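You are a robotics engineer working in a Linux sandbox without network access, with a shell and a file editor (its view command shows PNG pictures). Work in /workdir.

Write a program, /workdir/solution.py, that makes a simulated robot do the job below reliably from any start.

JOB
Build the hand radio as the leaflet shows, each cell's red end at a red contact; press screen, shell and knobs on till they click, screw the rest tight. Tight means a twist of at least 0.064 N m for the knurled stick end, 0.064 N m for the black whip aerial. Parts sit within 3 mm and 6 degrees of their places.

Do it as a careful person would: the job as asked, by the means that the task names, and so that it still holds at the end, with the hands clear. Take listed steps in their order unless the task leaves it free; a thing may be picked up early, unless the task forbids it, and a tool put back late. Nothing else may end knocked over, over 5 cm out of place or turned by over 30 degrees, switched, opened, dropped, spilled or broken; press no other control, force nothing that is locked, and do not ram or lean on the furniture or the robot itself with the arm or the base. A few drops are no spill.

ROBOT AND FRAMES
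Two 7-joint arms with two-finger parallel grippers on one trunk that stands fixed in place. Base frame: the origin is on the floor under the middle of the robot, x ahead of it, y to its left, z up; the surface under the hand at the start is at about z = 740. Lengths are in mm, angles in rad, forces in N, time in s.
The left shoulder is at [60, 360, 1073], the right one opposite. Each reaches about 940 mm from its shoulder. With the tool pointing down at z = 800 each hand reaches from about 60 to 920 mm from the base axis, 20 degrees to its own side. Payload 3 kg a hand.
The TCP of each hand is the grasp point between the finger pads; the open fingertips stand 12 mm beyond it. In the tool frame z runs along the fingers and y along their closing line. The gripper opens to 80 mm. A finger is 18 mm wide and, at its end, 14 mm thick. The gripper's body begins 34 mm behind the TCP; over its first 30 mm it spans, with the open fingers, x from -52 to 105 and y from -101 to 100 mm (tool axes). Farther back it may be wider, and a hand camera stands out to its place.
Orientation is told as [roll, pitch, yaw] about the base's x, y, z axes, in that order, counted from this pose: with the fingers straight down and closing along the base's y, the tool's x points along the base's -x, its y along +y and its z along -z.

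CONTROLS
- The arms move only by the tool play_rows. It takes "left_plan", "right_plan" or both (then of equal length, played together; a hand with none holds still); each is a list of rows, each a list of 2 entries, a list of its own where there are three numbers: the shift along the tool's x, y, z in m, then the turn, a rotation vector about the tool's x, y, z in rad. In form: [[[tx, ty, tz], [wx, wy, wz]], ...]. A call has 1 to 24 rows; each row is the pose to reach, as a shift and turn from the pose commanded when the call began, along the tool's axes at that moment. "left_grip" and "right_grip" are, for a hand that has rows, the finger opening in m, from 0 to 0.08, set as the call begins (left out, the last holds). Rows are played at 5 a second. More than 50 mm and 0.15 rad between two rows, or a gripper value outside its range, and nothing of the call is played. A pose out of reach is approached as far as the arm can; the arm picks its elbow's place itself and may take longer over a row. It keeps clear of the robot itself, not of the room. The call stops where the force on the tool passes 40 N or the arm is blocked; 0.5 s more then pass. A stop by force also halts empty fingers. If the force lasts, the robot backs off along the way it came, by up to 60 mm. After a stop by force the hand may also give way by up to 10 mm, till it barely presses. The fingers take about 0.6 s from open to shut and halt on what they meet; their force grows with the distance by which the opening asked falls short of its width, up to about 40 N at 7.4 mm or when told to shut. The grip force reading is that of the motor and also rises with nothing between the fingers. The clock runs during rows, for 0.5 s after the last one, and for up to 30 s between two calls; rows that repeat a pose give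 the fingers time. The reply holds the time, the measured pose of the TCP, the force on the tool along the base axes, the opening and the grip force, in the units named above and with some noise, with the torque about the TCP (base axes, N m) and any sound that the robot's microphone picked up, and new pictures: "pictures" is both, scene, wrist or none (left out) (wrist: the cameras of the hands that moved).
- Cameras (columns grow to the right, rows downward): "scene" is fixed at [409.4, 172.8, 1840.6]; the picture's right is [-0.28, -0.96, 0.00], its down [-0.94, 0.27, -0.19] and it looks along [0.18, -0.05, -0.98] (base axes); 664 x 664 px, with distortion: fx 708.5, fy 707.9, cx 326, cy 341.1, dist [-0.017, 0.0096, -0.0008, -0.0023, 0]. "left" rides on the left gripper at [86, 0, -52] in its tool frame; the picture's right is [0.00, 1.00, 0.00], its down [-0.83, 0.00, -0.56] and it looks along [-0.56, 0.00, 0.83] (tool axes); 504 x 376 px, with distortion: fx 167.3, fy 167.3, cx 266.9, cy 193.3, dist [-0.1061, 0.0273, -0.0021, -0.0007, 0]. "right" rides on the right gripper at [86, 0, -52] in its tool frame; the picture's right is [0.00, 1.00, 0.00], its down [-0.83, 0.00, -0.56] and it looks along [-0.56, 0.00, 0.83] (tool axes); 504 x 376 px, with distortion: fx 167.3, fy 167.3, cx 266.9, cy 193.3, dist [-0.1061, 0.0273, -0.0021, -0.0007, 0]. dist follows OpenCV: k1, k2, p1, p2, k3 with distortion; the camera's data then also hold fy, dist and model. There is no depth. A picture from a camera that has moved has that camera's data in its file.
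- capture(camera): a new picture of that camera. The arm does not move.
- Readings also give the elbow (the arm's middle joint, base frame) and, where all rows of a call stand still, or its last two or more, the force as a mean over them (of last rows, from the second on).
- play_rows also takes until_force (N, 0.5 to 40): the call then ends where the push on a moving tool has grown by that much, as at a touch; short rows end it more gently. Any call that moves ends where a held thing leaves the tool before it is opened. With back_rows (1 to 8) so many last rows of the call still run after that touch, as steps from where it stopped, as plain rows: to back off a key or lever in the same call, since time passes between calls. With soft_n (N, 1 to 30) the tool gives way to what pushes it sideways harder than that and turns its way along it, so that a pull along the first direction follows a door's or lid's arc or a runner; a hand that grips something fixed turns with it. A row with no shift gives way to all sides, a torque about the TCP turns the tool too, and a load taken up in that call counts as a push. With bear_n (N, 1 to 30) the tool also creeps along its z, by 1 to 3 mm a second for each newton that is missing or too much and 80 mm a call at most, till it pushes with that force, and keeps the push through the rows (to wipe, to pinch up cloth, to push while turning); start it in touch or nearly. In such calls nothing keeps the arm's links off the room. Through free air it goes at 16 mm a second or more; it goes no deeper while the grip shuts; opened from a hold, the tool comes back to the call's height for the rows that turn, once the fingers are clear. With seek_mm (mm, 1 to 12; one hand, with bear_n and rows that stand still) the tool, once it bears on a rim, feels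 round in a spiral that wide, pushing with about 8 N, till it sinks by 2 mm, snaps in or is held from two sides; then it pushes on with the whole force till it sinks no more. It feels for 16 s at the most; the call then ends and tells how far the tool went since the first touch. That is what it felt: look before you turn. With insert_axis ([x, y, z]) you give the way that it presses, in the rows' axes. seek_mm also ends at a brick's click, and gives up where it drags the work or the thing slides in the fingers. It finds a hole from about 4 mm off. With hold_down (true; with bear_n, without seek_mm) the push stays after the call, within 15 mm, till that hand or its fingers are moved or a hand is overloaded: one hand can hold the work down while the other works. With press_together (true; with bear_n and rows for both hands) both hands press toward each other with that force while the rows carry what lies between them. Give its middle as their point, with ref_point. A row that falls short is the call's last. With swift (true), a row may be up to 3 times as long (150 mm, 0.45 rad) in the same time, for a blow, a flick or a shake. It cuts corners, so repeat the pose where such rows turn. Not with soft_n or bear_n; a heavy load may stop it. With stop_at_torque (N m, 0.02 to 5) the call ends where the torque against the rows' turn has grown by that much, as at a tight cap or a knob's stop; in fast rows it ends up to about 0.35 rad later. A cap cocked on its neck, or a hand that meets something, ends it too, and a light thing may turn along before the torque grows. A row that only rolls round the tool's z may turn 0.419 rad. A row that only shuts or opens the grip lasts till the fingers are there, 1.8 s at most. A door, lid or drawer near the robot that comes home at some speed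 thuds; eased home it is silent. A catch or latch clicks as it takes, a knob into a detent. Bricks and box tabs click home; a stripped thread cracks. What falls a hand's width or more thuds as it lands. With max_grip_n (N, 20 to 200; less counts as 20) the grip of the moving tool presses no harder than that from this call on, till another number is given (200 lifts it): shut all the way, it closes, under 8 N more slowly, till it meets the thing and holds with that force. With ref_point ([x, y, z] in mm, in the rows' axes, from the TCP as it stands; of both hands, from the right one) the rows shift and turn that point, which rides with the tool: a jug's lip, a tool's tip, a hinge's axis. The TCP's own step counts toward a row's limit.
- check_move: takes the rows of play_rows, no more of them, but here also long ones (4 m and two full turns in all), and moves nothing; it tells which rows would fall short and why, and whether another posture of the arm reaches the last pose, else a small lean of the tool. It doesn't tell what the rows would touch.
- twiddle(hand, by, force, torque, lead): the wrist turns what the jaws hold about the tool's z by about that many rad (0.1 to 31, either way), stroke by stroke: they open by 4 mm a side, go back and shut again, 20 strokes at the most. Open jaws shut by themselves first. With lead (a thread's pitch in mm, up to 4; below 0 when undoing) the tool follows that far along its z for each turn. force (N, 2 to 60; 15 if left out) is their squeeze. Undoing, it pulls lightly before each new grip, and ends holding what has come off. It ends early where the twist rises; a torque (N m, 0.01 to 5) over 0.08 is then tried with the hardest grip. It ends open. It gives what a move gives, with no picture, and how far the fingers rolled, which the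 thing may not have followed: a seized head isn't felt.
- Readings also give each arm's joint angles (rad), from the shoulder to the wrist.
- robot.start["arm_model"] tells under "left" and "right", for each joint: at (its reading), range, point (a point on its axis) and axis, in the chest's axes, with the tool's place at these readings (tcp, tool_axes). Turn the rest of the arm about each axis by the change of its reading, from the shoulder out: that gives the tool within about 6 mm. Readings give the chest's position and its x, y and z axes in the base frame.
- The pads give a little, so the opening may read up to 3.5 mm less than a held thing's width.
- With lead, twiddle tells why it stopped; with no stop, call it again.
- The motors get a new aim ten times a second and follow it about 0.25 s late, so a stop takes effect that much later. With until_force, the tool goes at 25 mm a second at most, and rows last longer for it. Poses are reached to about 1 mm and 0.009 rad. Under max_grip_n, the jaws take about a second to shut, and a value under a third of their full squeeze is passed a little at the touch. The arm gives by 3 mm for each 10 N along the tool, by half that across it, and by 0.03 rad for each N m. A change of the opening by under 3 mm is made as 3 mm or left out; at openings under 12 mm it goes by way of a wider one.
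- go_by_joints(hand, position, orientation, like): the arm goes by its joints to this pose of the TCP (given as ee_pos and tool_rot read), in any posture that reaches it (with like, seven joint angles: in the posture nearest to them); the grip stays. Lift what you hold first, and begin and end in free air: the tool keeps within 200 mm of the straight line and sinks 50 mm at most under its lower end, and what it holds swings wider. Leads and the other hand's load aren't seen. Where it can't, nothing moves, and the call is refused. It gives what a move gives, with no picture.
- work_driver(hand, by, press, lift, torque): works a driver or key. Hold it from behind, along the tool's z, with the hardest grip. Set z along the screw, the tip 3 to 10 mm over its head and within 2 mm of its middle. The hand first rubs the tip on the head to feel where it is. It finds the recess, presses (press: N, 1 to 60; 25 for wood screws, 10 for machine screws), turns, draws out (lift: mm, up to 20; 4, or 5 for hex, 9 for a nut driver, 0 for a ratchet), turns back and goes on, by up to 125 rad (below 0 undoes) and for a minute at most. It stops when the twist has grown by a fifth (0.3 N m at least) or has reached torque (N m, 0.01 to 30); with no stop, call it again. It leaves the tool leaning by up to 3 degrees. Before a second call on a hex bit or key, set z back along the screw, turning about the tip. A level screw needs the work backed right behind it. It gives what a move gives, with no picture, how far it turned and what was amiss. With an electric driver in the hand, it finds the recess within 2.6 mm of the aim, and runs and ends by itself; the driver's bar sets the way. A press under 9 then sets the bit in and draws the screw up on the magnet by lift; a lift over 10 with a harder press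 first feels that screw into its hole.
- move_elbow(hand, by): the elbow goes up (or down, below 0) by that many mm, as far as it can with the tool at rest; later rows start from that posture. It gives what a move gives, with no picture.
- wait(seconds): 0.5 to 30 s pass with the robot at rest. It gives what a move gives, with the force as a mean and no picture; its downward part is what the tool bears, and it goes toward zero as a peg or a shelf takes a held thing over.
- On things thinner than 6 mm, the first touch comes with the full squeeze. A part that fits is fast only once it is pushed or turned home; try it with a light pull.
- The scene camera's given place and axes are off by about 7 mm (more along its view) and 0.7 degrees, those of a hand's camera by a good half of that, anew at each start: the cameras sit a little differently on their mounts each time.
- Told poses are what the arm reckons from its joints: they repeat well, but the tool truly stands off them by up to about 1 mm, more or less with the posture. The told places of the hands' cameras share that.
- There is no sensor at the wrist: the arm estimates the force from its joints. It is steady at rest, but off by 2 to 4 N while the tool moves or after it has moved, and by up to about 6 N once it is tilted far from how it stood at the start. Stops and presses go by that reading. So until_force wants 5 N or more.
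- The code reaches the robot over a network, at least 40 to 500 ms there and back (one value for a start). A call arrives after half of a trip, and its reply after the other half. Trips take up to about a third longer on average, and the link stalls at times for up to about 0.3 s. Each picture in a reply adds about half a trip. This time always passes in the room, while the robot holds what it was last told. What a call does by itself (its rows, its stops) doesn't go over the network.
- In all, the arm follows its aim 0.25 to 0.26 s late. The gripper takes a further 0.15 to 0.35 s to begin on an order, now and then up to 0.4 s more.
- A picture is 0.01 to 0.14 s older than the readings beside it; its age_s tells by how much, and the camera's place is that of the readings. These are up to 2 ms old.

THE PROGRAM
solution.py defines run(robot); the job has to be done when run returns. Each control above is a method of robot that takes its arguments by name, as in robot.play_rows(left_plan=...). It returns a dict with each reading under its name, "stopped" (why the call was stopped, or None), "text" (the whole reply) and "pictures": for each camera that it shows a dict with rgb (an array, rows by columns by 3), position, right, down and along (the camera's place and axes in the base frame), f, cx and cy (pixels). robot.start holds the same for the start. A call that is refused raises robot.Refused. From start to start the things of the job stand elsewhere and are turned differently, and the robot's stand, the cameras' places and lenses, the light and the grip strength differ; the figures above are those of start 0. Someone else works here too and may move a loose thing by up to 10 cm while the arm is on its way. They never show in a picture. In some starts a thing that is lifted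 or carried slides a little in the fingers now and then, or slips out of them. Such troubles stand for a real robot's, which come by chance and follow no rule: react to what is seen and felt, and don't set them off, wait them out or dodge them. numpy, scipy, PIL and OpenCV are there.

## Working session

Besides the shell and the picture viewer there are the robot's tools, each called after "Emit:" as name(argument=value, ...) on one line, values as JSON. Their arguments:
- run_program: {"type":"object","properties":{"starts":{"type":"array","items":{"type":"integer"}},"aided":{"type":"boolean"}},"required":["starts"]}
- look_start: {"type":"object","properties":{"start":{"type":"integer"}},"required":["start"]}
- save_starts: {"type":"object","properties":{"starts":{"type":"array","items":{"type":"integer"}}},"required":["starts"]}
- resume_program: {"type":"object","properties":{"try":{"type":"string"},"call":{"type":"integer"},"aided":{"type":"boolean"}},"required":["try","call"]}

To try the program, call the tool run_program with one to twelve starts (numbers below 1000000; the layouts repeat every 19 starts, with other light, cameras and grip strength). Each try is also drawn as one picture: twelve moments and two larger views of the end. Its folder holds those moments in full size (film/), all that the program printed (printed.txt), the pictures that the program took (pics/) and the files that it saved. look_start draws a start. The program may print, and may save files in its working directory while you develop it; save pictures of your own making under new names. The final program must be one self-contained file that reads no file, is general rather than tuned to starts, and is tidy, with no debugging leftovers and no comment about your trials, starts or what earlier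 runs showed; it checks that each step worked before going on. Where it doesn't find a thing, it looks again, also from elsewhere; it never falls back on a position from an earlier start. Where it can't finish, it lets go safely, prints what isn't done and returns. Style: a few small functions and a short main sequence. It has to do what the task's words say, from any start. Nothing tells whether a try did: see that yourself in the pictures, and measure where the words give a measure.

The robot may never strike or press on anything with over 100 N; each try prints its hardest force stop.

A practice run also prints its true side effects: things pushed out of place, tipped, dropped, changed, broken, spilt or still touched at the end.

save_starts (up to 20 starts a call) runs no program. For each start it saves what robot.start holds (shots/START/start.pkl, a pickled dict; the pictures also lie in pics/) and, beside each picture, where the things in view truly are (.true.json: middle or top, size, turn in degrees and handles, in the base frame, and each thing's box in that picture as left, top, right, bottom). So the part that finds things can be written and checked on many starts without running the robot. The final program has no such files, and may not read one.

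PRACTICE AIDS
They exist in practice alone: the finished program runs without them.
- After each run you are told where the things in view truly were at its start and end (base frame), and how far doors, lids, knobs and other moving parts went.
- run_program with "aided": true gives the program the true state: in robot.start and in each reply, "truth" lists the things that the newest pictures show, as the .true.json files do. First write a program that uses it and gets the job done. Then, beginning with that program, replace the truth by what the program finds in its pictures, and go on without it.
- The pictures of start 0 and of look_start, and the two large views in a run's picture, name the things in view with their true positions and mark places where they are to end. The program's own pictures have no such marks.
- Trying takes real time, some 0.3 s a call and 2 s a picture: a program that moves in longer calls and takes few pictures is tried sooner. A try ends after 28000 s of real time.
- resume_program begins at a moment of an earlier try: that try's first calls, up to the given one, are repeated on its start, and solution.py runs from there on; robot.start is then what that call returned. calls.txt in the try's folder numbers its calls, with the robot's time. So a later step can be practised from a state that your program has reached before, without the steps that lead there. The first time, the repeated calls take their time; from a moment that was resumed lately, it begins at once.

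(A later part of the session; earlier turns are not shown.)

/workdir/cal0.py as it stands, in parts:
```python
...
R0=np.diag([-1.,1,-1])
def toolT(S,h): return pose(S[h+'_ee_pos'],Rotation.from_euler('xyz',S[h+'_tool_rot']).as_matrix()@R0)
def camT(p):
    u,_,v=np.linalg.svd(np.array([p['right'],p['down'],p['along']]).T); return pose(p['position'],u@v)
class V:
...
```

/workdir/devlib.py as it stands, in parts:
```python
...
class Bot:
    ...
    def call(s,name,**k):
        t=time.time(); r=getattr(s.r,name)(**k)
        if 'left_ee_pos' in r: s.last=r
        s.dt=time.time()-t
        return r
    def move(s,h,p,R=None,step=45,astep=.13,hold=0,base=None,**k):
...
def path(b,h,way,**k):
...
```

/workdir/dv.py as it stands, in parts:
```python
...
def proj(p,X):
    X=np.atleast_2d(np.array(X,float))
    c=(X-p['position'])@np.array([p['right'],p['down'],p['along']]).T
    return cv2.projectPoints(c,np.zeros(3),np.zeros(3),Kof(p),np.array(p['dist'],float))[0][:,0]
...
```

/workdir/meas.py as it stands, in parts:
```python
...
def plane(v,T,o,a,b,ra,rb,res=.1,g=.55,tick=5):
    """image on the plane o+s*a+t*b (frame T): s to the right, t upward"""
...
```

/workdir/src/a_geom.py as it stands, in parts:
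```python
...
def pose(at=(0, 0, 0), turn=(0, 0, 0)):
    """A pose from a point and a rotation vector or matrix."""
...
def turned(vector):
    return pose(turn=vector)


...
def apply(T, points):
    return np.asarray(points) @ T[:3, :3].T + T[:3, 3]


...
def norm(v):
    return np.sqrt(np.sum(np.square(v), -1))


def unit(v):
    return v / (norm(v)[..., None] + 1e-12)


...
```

View /workdir/v/a.png

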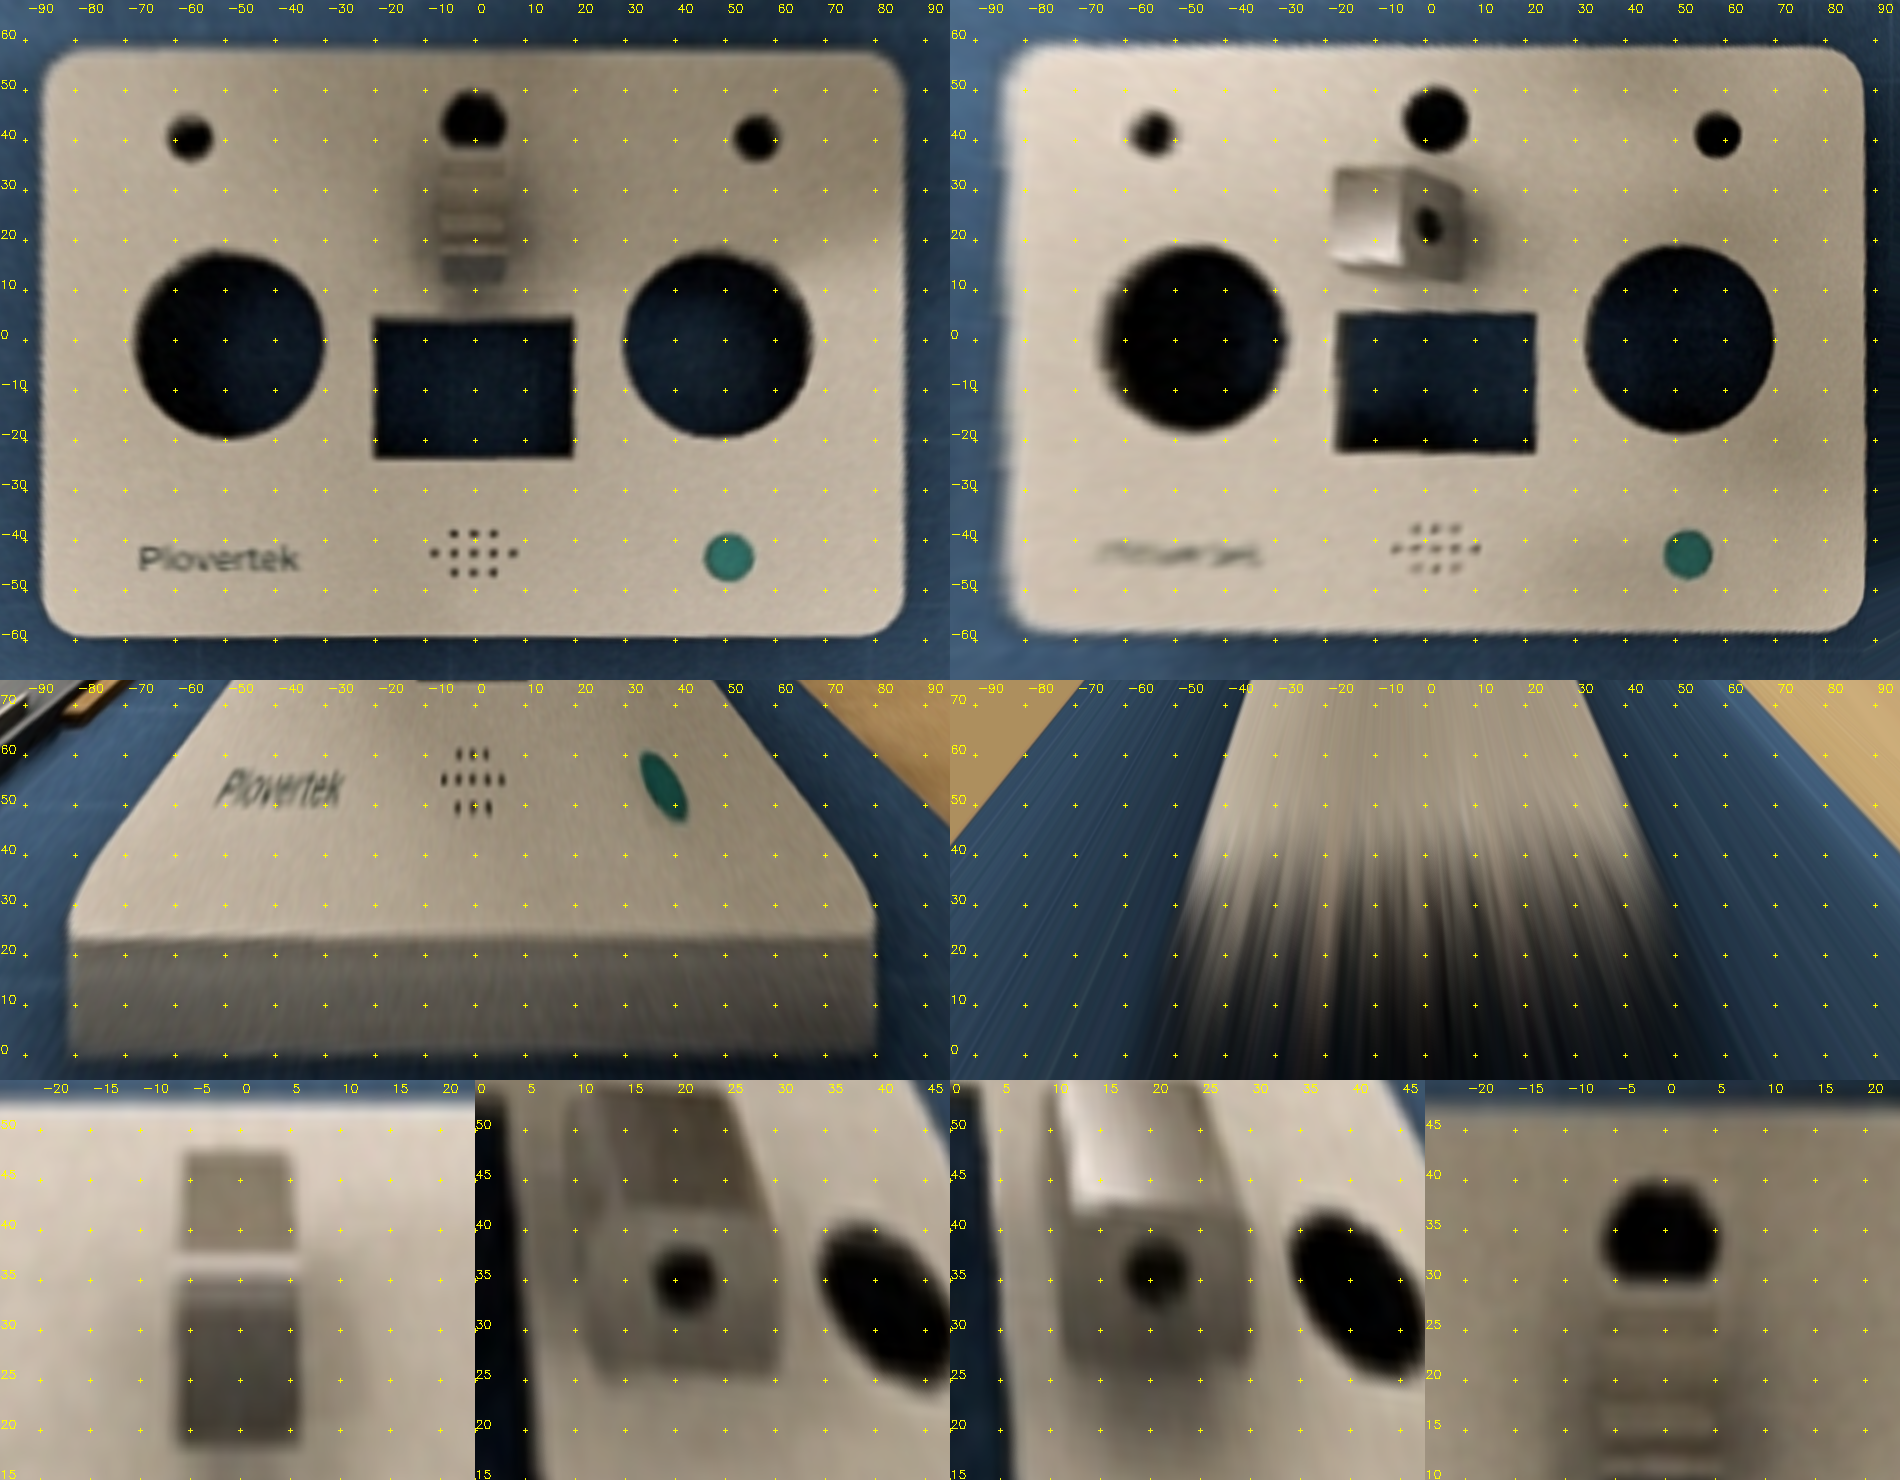

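```bash
cd /workdir; cat > src/kin0.py <<'EOF'
from a_geom import *
DOWN = np.diag([-1., 1, -1, 1])

class Chain:
    """The joints of one arm."""

    def __init__(self, start, side):
        model = start["arm_model"][side]
        chest = pose(start["chest position"], np.transpose(start["chest axes"]))
        self.at = np.array(model["at"])
        self.low, self.high = np.transpose(model["range"])
        self.points = apply(chest, model["point"])
        self.axes = unit(np.array(model["axis"]) @ chest[:3, :3].T)
        self.tool = chest @ pose(model["tcp"], np.transpose(model["tool_axes"]))

    def forward(self, q):
        """For rows of joint angles: the tool's poses, and the points and directions of the axes."""
        T = np.tile(np.eye(4), (len(q), 1, 1))
        points, axes = np.empty((2, len(q), 7, 3))
        for k, (point, axis) in enumerate(zip(self.points, self.axes)):
            points[:, k], axes[:, k] = T[:, :3, :3] @ point + T[:, :3, 3], T[:, :3, :3] @ axis
            K, a = np.cross(np.eye(3), axis), (q[:, k] - self.at[k])[:, None, None]
            step = np.tile(np.eye(4), (len(q), 1, 1))
            step[:, :3, :3] += np.sin(a) * K + (1 - np.cos(a)) * (K @ K)
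            step[:, :3, 3] = point - step[:, :3, :3] @ point
            T = T @ step
        return T @ self.tool, points, axes

    def solve(self, goals, seeds=None):
        """For each pose the joint angles, with the elbow up, and how awkward they are (inf: out of reach)."""
        goals = np.reshape(goals, (-1, 4, 4))
        low, high = self.low + .12, self.high - .12
        low[3] = .62
        if seeds is None:
            way = goals[:, :2, 3] - self.points[0, :2]
            seeds = np.tile([0, .5, 0, 1.8, 0, .8, 0], (len(goals), 1))
            seeds[:, 0] = np.arctan2(way[:, 1], way[:, 0]) * self.axes[0, 2]
            tools, _, axes = self.forward(seeds)
            rest = goals[:, :3, :3] @ tools[:, :3, :3].transpose(0, 2, 1)
            quat = Rotation.from_matrix(rest).as_quat()
            spin = 2 * np.arctan2(np.sum(quat[:, :3] * axes[:, 6], 1), quat[:, 3])
            first = (low[6] + high[6]) / 2 - np.pi
            seeds[:, 6] = (spin - first) % (2 * np.pi) + first
        q = np.clip(np.broadcast_to(seeds, (len(goals), 7)), low, high)
        for k in range(26):
            tools, points, axes = self.forward(q)
            miss = np.c_[(goals[:, :3, 3] - tools[:, :3, 3]) / 300, Rotation.from_matrix(
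                goals[:, :3, :3] @ tools[:, :3, :3].transpose(0, 2, 1)).as_rotvec()]
            J = np.concatenate([np.cross(axes, tools[:, None, :3, 3] - points) / 300, axes], 2).transpose(0, 2, 1)
            free = np.where((q <= low) | (q >= high), .02, 1.) if k % 3 else np.ones_like(q)
            pull = -q * [0, 0, .5, 0, .05, 0, 0] * (k < 16) * free
            JW = J * free[:, None]
            gain = np.linalg.solve(JW @ J.transpose(0, 2, 1) + (.02 if k < 6 else 2e-4) * np.eye(6),
                                   miss[..., None] - J @ pull[..., None])
            step = pull + (JW.transpose(0, 2, 1) @ gain)[..., 0]
            q = np.clip(q + step / np.maximum(1, np.abs(step).max(1) / .5)[:, None], low, high)
        cramp = np.maximum(0, .3 - np.minimum(q - low, high - q)).sum(1) * 3 + .3 * np.abs(q[:, 2])
        return q, np.where(norm(miss) < .003, cramp, np.inf)
EOF
cat > t1.py <<'EOF'
import sys; sys.path.insert(0,'src')
from kin0 import *
import pickle,time
from cal0 import toolT
S=pickle.load(open('shots/2/start.pkl','rb'))
L=pickle.load(open('runs/004_start2/log.pkl','rb'))
for h in('left','right'):
    c=Chain(S,h)
    R=[r for t,hh,r in L if hh==h]
    q=np.array([r[h+'_joint angles'] for r in R]); G=np.array([toolT(r,h) for r in R])
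    T=c.forward(q)[0]; print('fk err',np.round(norm(T[:,:3,3]-G[:,:3,3]),1))
    t=time.time(); q2,cost=c.solve(G); print(time.time()-t,np.round(cost,2)); print(np.round(q2[:5],2))
    G=np.array([pose((x,c.points[0,1],790))@DOWN for x in range(800,880,10)]); print(c.solve(G)[1])
    G=np.array([pose((600,c.points[0,1],790),Z*a)@DOWN for a in np.radians(range(-180,180,15))]); print(np.round(c.solve(G)[1],1))
EOF
python3 t1.py
cat > solution.py <<'EOF'
import os,sys,time
def run(robot):
    sys.path[:0]=['/workdir','/workdir/src']
    from devlib import Bot,rot,rpy,np,path,Rz,Ry,R0
    from kin0 import Chain,pose,Rotation
    b=Bot(robot); C={h:Chain(robot.start,h) for h in('left','right')}
    def jump(h,p,R):
        q,c=C[h].solve(pose(p,R)); t0=b.last['clock']; q0=np.array(b.last[h+'_joint angles'])
        r=b.call('go_by_joints',hand=h,position=list(map(float,p)),orientation=list(map(float,rpy(R))),like=q[0].tolist())
        pp,RR=b.pose(h)
        print('jump',h,'dq',np.abs(q[0]-q0).max().round(2),'t',round(r['clock']-t0,1),'real',round(b.dt,1),'err',np.round(pp-p,1),np.round(Rotation.from_matrix(RR@R.T).as_rotvec(),3),'dq',np.round(r[h+'_joint angles']-q[0],2),r['stopped'],flush=True)
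        return r
    def mount(h,r):
        p,R=b.pose(h); c=r['pictures'][h]; print('   mount',np.round(R.T@(c['position']-p),1),np.round(R.T@c['along'],3),np.round(R.T@c['right'],3),p)
    r=jump('left',[450,380,1000],rot([0,0,0])); print(r['text'])
    for p,y in[([600,-50,900],0),([600,-50,900],1.5),([600,-50,900],-1.5),([600,-50,900],3.1),([400,-400,900],0),([400,-405,900],0)]:
        jump('right',p,rot([0,0,y])); mount('right',b.call('capture',camera='right')); b.call('wait',seconds=1); mount('right',b.call('capture',camera='right'))
    print('small steps')
    for d in[0,.3,.3,.3,.3,.3,.3,-.3,-.3,-.3,-.3,-1,1]:
        r=b.call('play_rows',right_plan=[[[d/1000,d/1000,0],[0,0,d/200]]]*2); print(d,r['right_ee_pos'],r['right_tool_rot'],r['right_contact_force'],r['clock'])
    print('touch')
    for w,tilt in[(20,0),(20,-25),(20,-35),(20,-45),(20,45),(20,55),(20,65),(20,75)]:
        R=Rz(np.pi/2)@Ry(np.radians(tilt))@R0
        jump('left',[400,300,830],R)
        b.move('left',[400,300,800 if abs(tilt)>30 else 775],R,grip=w)
        r=b.move('left',[400,300,742],R,step=4,until_force=6)
        print('TILT',tilt,r['left_ee_pos'],r['left_contact_force'],r['left_torque'],r['left_joint angles'])
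        b.move('left',[400,300,830],R)
    print(robot.check_move(left_plan=[[[0,0,.01],[0,0,0]]]))
    print(robot.check_move(left_plan=[[[0,0,-1],[0,0,0]]]))
EOF
```

```text
fk err [0.5 0.5 1.2 1.  0.5 1.  0.6 0.4 1.1 0.7 0.6 0.7 0.8 0.6 0.4 0.5 0.8 1.
 0.9]
0.015323877334594727 [0.04 0.97 0.02 0.   0.01 0.01 0.01 0.56 0.02 0.   0.03 0.98 0.02 0.17
 1.15 0.05 0.64 1.16 0.02]
[[ 0.41  0.6  -0.12  2.07 -0.28  0.15  0.59]
 [ 0.55  0.59 -0.24  1.99 -0.37  0.64  1.96]
 [ 0.28  0.58  0.08  2.01  0.62  0.49 -1.69]
 [ 0.04  1.   -0.    1.32 -0.02  0.48  0.06]
 [ 0.07  1.02 -0.05  1.18 -0.39  0.89  1.59]]
[2.32058395e-06 2.31504035e-06 2.30957016e-06 2.30661106e-06
 2.31804289e-06 1.97515340e-01 7.98315492e-01            inf]
[0.  0.  0.  0.  0.  0.  0.  0.  0.  0.  0.  0.  0.  0.  0.  0.  0.  0.
 0.  0.5 1.  1.1 1.  0.5]
fk err [0.7 0.7 0.6 0.6 1.4 0.2 0.8 0.3 0.9 0.4 0.6 1.1 1.  0.7 0.6 0.4 0.1 0.3
 0.8 0.4 0.6 0.6 0.6 0.7]
0.012609720230102539 [0.   0.   0.93 0.92 1.08 0.02 0.02 0.   0.   0.   0.   0.   0.   0.
 0.04 0.01 0.96 0.12 1.04 0.09 0.02 0.11 1.16 0.13]
[[ 0.52  0.78  0.    1.46  0.    0.91  0.52]
 [ 0.58  0.75 -0.    1.5  -0.    0.88 -0.92]
 [ 0.59  0.66 -0.1   1.67  0.08  0.82  1.96]
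 [ 0.47  0.63  0.07  1.72 -0.06  0.8  -3.53]
 [ 1.04  0.91 -0.6   1.49  0.24  1.01  1.96]]
[1.00216132e-05 9.92570285e-06 9.82620349e-06 9.72608435e-06
 9.65077091e-06 1.95530705e-01 7.91037394e-01            inf]
[0.  0.5 1.  1.1 1.  0.5 0.  0.  0.  0.  0.  0.  0.  0.  0.  0.  0.  0.
 0.  0.  0.  0.  0.  0. ]
```

Emit:
run_program(starts=[11], aided=true)

```text
start 11: the program ran to its end; ended at 97 s after 72 calls; force stops 3, the hardest at 40 N; side effects: none; picture: runs/005_start11/film.png
truly, at the start (base frame, mm): round cell middle [433.0, 180.0, 749.0], turned 99.0 degrees; red stick gimbal middle [649.0, 328.0, 773.0], turned -173.0 degrees; trim pot middle [540.0, -67.0, 770.0], turned 125.0 degrees; round cell middle [589.0, 255.0, 758.0], turned -90.0 degrees; blue stick gimbal middle [665.0, 190.0, 773.0], turned -90.0 degrees; trim pot middle [526.0, 9.0, 770.0], turned 158.0 degrees; small speaker middle [756.0, 100.0, 758.0], turned 97.0 degrees; main circuit board middle [631.0, 115.0, 761.0], turned -90.0 degrees; sender module middle [858.0, 185.0, 760.0], turned -21.0 degrees; radio screen middle [747.0, 326.0, 761.0], turned 136.0 degrees; upper radio shell middle [655.0, -295.0, 769.0], turned -90.0 degrees; orange trim knob middle [446.0, -173.0, 747.0], turned -16.0 degrees; orange trim knob middle [421.0, -239.0, 747.0], turned 105.0 degrees; knurled stick end middle [473.0, -49.0, 746.0], turned 131.0 degrees; knurled stick end middle [527.0, -205.0, 755.0], turned 47.0 degrees; black whip aerial middle [755.0, -210.0, 790.0], turned -90.0 degrees
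truly, at the end (base frame, mm): round cell middle [433.0, 180.0, 749.0], turned 99.0 degrees; red stick gimbal middle [649.0, 328.0, 773.0], turned -173.0 degrees; trim pot middle [540.0, -67.0, 770.0], turned 125.0 degrees; round cell middle [589.0, 255.0, 758.0], turned -90.0 degrees; blue stick gimbal middle [665.0, 190.0, 773.0], turned -90.0 degrees; trim pot middle [526.0, 9.0, 770.0], turned 158.0 degrees; small speaker middle [756.0, 100.0, 758.0], turned 97.0 degrees; main circuit board middle [631.0, 115.0, 761.0], turned -90.0 degrees; sender module middle [858.0, 185.0, 760.0], turned -21.0 degrees; radio screen middle [747.0, 326.0, 761.0], turned 136.0 degrees; upper radio shell middle [655.0, -295.0, 769.0], turned -90.0 degrees; orange trim knob middle [446.0, -173.0, 747.0], turned -16.0 degrees; orange trim knob middle [421.0, -239.0, 747.0], turned 105.0 degrees; knurled stick end middle [473.0, -49.0, 746.0], turned 131.0 degrees; knurled stick end middle [527.0, -205.0, 755.0], turned 47.0 degrees; black whip aerial middle [755.0, -210.0, 790.0], turned -90.0 degrees
from here)', 'left hand would fall short': 'row 1 (row 1: the arm is stretched; short by 445.0 mm and 0.0 rad; no clear posture reaches the last pose from here)', 'truth': [{'name': 'round cell', 'centre': [433.0, 180.0, 749.0], 'size': [65.0, 18.0, 18.0], 'yaw': 99.0, 'tilt': 9, 'foot_top_z': [739.0, 759.0]}, {'name': 'red stick gimbal', 'centre': [649.0, 328.0, 773.0], 'size': [44.0, 44.0, 48.0], 'yaw': -173.0, 'tilt': 0, 'foot_top_z': [749.0, 797.0]}, {'name': 'trim pot', 'centre': [540.0, -67.0, 770.0], 'size': [22.0, 18.0, 42.0], 'yaw': 125.0, 'tilt': 0, 'foot_top_z': [749.0, 791.0]}, {'name': 'round cell', 'centre': [589.0, 255.0, 758.0], 'size': [65.0, 18.0, 18.0], 'yaw': -90.0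, 'tilt': 3, 'foot_top_z': [748.0, 767.0]}, {'name': 'blue stick gimbal', 'centre': [665.0, 190.0, 773.0], 'size': [44.0, 44.0, 48.0], 'yaw': -90.0, 'tilt': 0, 'foot_top_z': [749.0, 797.0]}, {'name': 'trim pot', 'centre': [526.0, 9.0, 770.0], 'size': [22.0, 18.0, 42.0], 'yaw': 158.0, 'tilt': 0, 'foot_top_z': [749.0, 791.0]}, {'name': 'small speaker', 'centre': [756.0, 100.0, 758.0], 'size': [18.0, 18.0, 18.0], 'yaw': 97.0, 'tilt': 0, 'foot_top_z': [749.0, 767.0]}, {'name': 'main circuit board', 'centre': [631.0, 115.0, 761.0], 'size': [42.0, 62.0, 11.0], 'yaw': -90.0, 'tilt': 0, 'foot_top_z': [756.0, 767.0]}, {'name': 'sender module', 'centre': [858.0, 185.0, 760.0], 'size': [36.0, 16.0, 41.0], 'yaw': -21.0, 'tilt': 0, 'foot_top_z': [740.0, 781.0]}, {'name': 'radio screen', 'centre': [747.0, 326.0, 761.0], 'size': [40.0, 28.0, 24.0], 'yaw': 136.0, 'tilt': 0, 'foot_top_z': [749.0, 773.0]}, {'name': 'upper radio shell', 'centre': [655.0, -295.0, 769.0], 'size': [176.0, 120.0, 40.0], 'yaw': -90.0, 'tilt': 0, 'foot_top_z': [749.0, 789.0]}, {'name': 'orange trim knob', 'centre': [446.0, -173.0, 747.0], 'size': [20.0, 20.0, 15.0], 'yaw': -16.0, 'tilt': 0, 'foot_top_z': [740.0, 755.0]}, {'name': 'orange trim knob', 'centre': [421.0, -239.0, 747.0], 'size': [20.0, 20.0, 15.0], 'yaw': 105.0, 'tilt': 0, 'foot_top_z': [740.0, 755.0]}, {'name': 'knurled stick end', 'centre': [473.0, -49.0, 746.0], 'size': [12.0, 12.0, 18.0], 'yaw': 131.0, 'tilt': 90, 'foot_top_z': [739.0, 753.0]}, {'name': 'knurled stick end', 'centre': [527.0, -205.0, 755.0], 'size': [12.0, 12.0, 18.0], 'yaw': 47.0, 'tilt': 90, 'foot_top_z': [749.0, 761.0]}, {'name': 'black whip aerial', 'centre': [755.0, -210.0, 790.0], 'size': [13.0, 13.0, 83.0], 'yaw': -90.0, 'tilt': 0, 'foot_top_z': [749.0, 832.0]}], 'pictures':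 {}}
```

```bash
cd /workdir; grep -v '^move' runs/005_start11/printed.txt | grep -v '^left_\|^right_\|^chest' | cut -c1-260
```

```text
jump left dq 0.21 t 1.2 real 1.2 err [0.  0.2 0.2] [-0.004  0.     0.   ] dq [ 0.   -0.   -0.01 -0.    0.    0.   -0.  ] None
clock: 1.2
jump right dq 0.51 t 1.6 real 1.8 err [ 0.7  0.3 -0.6] [0.    0.004 0.   ] dq [-0.01  0.    0.   -0.   -0.    0.    0.  ] None
   mount [ 86.1  -1.1 -50.9] [-0.565 -0.002  0.825] [-0.001  1.     0.002] [600.7 -49.7 899.4]
   mount [ 85.5  -0.9 -51.2] [-0.563 -0.001  0.826] [-0.001  1.     0.001] [600.3 -49.9 900.2]
jump right dq 1.5 t 2.9 real 3.5 err [0.2 0.  0. ] [-0.002  0.003  0.001] dq [-0.04  0.    0.04 -0.   -0.02  0.01  0.01] None
   mount [ 87.2  -0.6 -50.9] [-0.562 -0.002  0.827] [-0.001  1.     0.002] [600.2 -50.  900. ]
   mount [ 87.2  -0.7 -50.9] [-0.562 -0.001  0.827] [0.    1.    0.002] [600.2 -49.9 900. ]
jump right dq 2.92 t 4.9 real 4.1 err [-0.5  0.3 -0.2] [-0.     0.002  0.002] dq [ 0.02  0.   -0.02 -0.    0.01  0.   -0.01] None
   mount [ 85.4   0.4 -51.1] [-0.563  0.001  0.826] [ 0.     1.    -0.001] [599.5 -49.7 899.8]
   mount [ 85.5   0.6 -51.1] [-0.563  0.     0.826] [-0.001  1.    -0.001] [599.6 -49.8 899.9]
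jump right dq 4.52 t 7.0 real 9.2 err [-0.1  0.3 -0.5] [-0.003 -0.004 -0.004] dq [-0.02  0.    0.02  0.   -0.02 -0.    0.02] None
   mount [ 87.2   0.7 -51. ] [-0.562  0.     0.827] [-0.     1.    -0.001] [599.9 -49.7 899.5]
   mount [ 87.2   0.7 -51. ] [-0.562  0.     0.827] [-0.001  1.    -0.001] [599.9 -49.7 899.6]
jump right dq 2.44 t 4.2 real 3.6 err [ 0.1 -0.2 -0.2] [ 0.    -0.004  0.002] dq [-0.01  0.    0.01  0.    0.   -0.01 -0.01] None
   mount [ 86.   -1.  -51.2] [-0.563 -0.001  0.826] [-0.     1.     0.001] [ 400.1 -400.2  899.8]
   mount [ 85.9  -1.  -51.3] [-0.563 -0.002  0.826] [-0.001  1.     0.001] [ 400.  -399.9  899.9]
jump right dq 0.01 t 0.9 real 0.7 err [ 0.4 -0.1  0.2] [ 0.    -0.004  0.004] dq [ 0. -0. -0.  0. -0. -0. -0.] None
   mount [ 85.7  -1.  -51.4] [-0.563 -0.002  0.826] [-0.001  1.     0.001] [ 400.4 -405.1  900.2]
   mount [ 85.7  -1.  -51.4] [-0.563 -0.002  0.826] [-0.001  1.     0.002] [ 400.3 -405.   900.1]
small steps
0 [400.3, -405.0, 900.1] [0.0, -0.004, 0.004] [1.2, 0.0, 1.1] 33.7
0.3 [399.7, -404.6, 900.2] [0.0, -0.004, 0.004] [1.0, 0.0, 1.5] 34.7
0.3 [399.7, -404.6, 900.2] [0.0, -0.003, -0.005] [1.1, 0.1, 1.6] 35.7
0.3 [399.5, -403.5, 900.2] [0.0, -0.003, -0.005] [1.2, -0.4, 1.8] 36.6
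0.3 [398.5, -403.7, 900.0] [0.0, -0.003, -0.005] [1.6, -0.2, 1.4] 37.6
0.3 [398.5, -403.7, 900.0] [0.0, -0.003, -0.005] [1.5, -0.3, 1.4] 38.6
0.3 [398.5, -402.7, 899.9] [0.0, -0.003, -0.005] [1.3, 0.0, 1.8] 39.5
-0.3 [398.6, -403.8, 899.8] [0.0, -0.003, -0.005] [1.3, 0.4, 1.8] 40.5
-0.3 [398.5, -403.8, 899.8] [0.0, -0.003, -0.005] [1.4, 0.4, 1.8] 41.5
-0.3 [398.6, -403.8, 899.8] [0.0, -0.003, -0.005] [1.4, 0.4, 1.8] 42.4
-0.3 [399.4, -404.7, 899.9] [0.0, -0.003, -0.005] [1.3, 0.7, 1.5] 43.4
-1 [400.6, -405.7, 899.8] [0.0, -0.003, 0.003] [1.4, 0.9, 1.5] 44.4
1 [399.4, -404.8, 899.7] [0.0, -0.004, -0.005] [1.6, 0.4, 1.4] 45.3
touch
jump left dq 1.79 t 3.2 real 4.2 err [ 0.4 -0.3 -0.1] [ 0.    -0.002  0.   ] dq [-0.12  0.    0.11  0.   -0.   -0.    0.  ] None
TILT 0 [399.9, 300.1, 752.4] [-0.7, 0.4, -0.4] [0.0, 0.09, 0.0] [0.173, 0.333, 0.003, 2.826, 0.012, -0.017, 1.733]
jump left dq 1.66 t 3.5 real 3.2 err [-0.5  0.1  0.2] [-0.005  0.005  0.   ] dq [ 0.01  0.01 -0.   -0.    0.03  0.01 -0.02] None
TILT -25 [400.5, 300.2, 755.2] [0.1, 0.6, 0.0] [-0.1, 0.07, -0.02] [1.457, 0.642, -0.859, 2.726, 0.469, 0.272, 1.744]
jump left dq 0.45 t 1.5 real 1.8 err [0.4 0.1 0.2] [-0.005 -0.002  0.002] dq [ 0.01  0.01 -0.   -0.    0.03 -0.   -0.02] None
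TILT -35 [399.7, 300.4, 755.2] [0.3, 2.0, -0.7] [-0.04, 0.06, 0.02] [1.682, 0.864, -0.944, 2.663, 0.595, 0.443, 1.74]
jump left dq 0.24 t 1.0 real 1.3 err [ 0.5  0.2 -0.4] [ 0.001 -0.003  0.   ] dq [ 0.    0.01  0.    0.    0.01 -0.   -0.01] None
TILT -45 [399.5, 299.6, 772.6] [-0.2, 0.5, -0.6] [0.0, 0.13, -0.11] [1.854, 1.031, -1.035, 2.613, 0.571, 0.651, 1.799]
jump left dq 2.11 t 4.2 real 4.8 err [0.2 0.3 0.1] [-0.002  0.004 -0.   ] dq [ 0.04  0.   -0.05 -0.   -0.    0.01  0.  ] None
TILT 45 [400.8, 300.9, 755.0] [-0.6, 1.8, 0.7] [-0.24, 0.02, 0.17] [-0.112, 0.389, 0.035, 2.628, 1.365, 0.784, 0.175]
jump left dq 0.18 t 1.0 real 2.0 err [-0.2  0.1  0. ] [-0.     0.    -0.002] dq [ 0.04  0.   -0.04 -0.    0.    0.01 -0.  ] None
TILT 55 [400.4, 300.1, 756.6] [-1.4, 1.6, 4.9] [0.05, -0.19, 0.38] [-0.209, 0.456, 0.03, 2.583, 1.314, 0.967, 0.127]
jump left dq 0.17 t 1.0 real 2.0 err [0.1 0.1 0.2] [-0.004  0.    -0.002] dq [ 0.03  0.   -0.04 -0.    0.    0.01 -0.  ] None
TILT 65 [399.9, 299.8, 768.0] [-0.2, -0.2, 0.1] [-0.09, -0.11, 0.21] [-0.304, 0.504, 0.037, 2.545, 1.251, 1.14, 0.105]
jump left dq 0.17 t 1.0 real 1.9 err [0.2 0.4 0.5] [-0.002 -0.001 -0.002] dq [ 0.01 -0.   -0.02 -0.    0.    0.01 -0.  ] None
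TILT 75 [399.8, 300.3, 778.1] [-1.2, 0.1, 2.8] [0.03, -0.32, 0.31] [-0.363, 0.571, 0.024, 2.494, 1.211, 1.316, 0.08]
{'stopped': None, 'text': 'every row is in reach', 'every row is in reach': '', 'truth': [{'name': 'round cell', 'centre': [433.0, 180.0, 749.0], 'size': [65.0, 18.0, 18.0], 'yaw': 99.0, 'tilt': 9, 'foot_top_z': [739.0, 759.0]}, {'name': 'red stick gimbal', 'c
{'stopped': None, 'text': 'left hand would fall short: row 1 (row 1: the arm is stretched; short by 445.0 mm and 0.0 rad; no clear posture reaches the last pose from here)', 'left hand would fall short': 'row 1 (row 1: the arm is stretched; short by 445.0 mm a
```

```bash
cd /workdir; cat > m3.py <<'EOF'
from meas import *
S=pickle.load(open('shots/17/start.pkl','rb')); p=S['pictures']['scene']; v=V(p,camT(p))
S0=pickle.load(open('shots/0/start.pkl','rb')); p=S0['pictures']['scene']; v0=V(p,camT(p))
a=plane(v0,pose([700,50,749]),(0,0,0),-Y,X,(-450,450),(-180,200),.5,1,50)
# leaflet corners by triangulation from clean scene pictures
import dv
from scipy.optimize import least_squares
obs={0:([700,50],[(141,46),(448,-1),(449,160),(203,221)]),7:([650,50],[(151,71),(464,9),(462,209),(206,257)]),11:([650,-50],[(242,14),(523,34),(507,199),(245,189)])}
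for s,(c,uv) in obs.items():
    p=pickle.load(open(f'shots/{s}/start.pkl','rb'))['pictures']['scene']
    if s==0: continue
    def f(x):
        T=pose([x[0],x[1],741],[0,0,x[2]])@turned(Y*x[3]); w,h=x[4:]
        return (dv.proj(p,apply(T,[(0,w/2,h),(0,-w/2,h),(0,-w/2,0),(0,w/2,0)]))-uv).ravel()
    r=least_squares(f,[c[0]+180,c[1],0,.4,400,290]); print(s,np.round(r.x-[*c,0,0,0,0],2),np.abs(r.fun).max())
cv2.imwrite('v/a.png',a)
EOF
python3 m3.py
```

```text
7 [ 1.7207e+02 -6.9900e+00 -1.0000e-02  5.2000e-01  4.1877e+02  3.0596e+02] 2.6248066212988306
11 [ 1.6939e+02 -2.5980e+01  3.0000e-02  8.4000e-01  4.4641e+02  2.7272e+02] 3.5582715895300794
```

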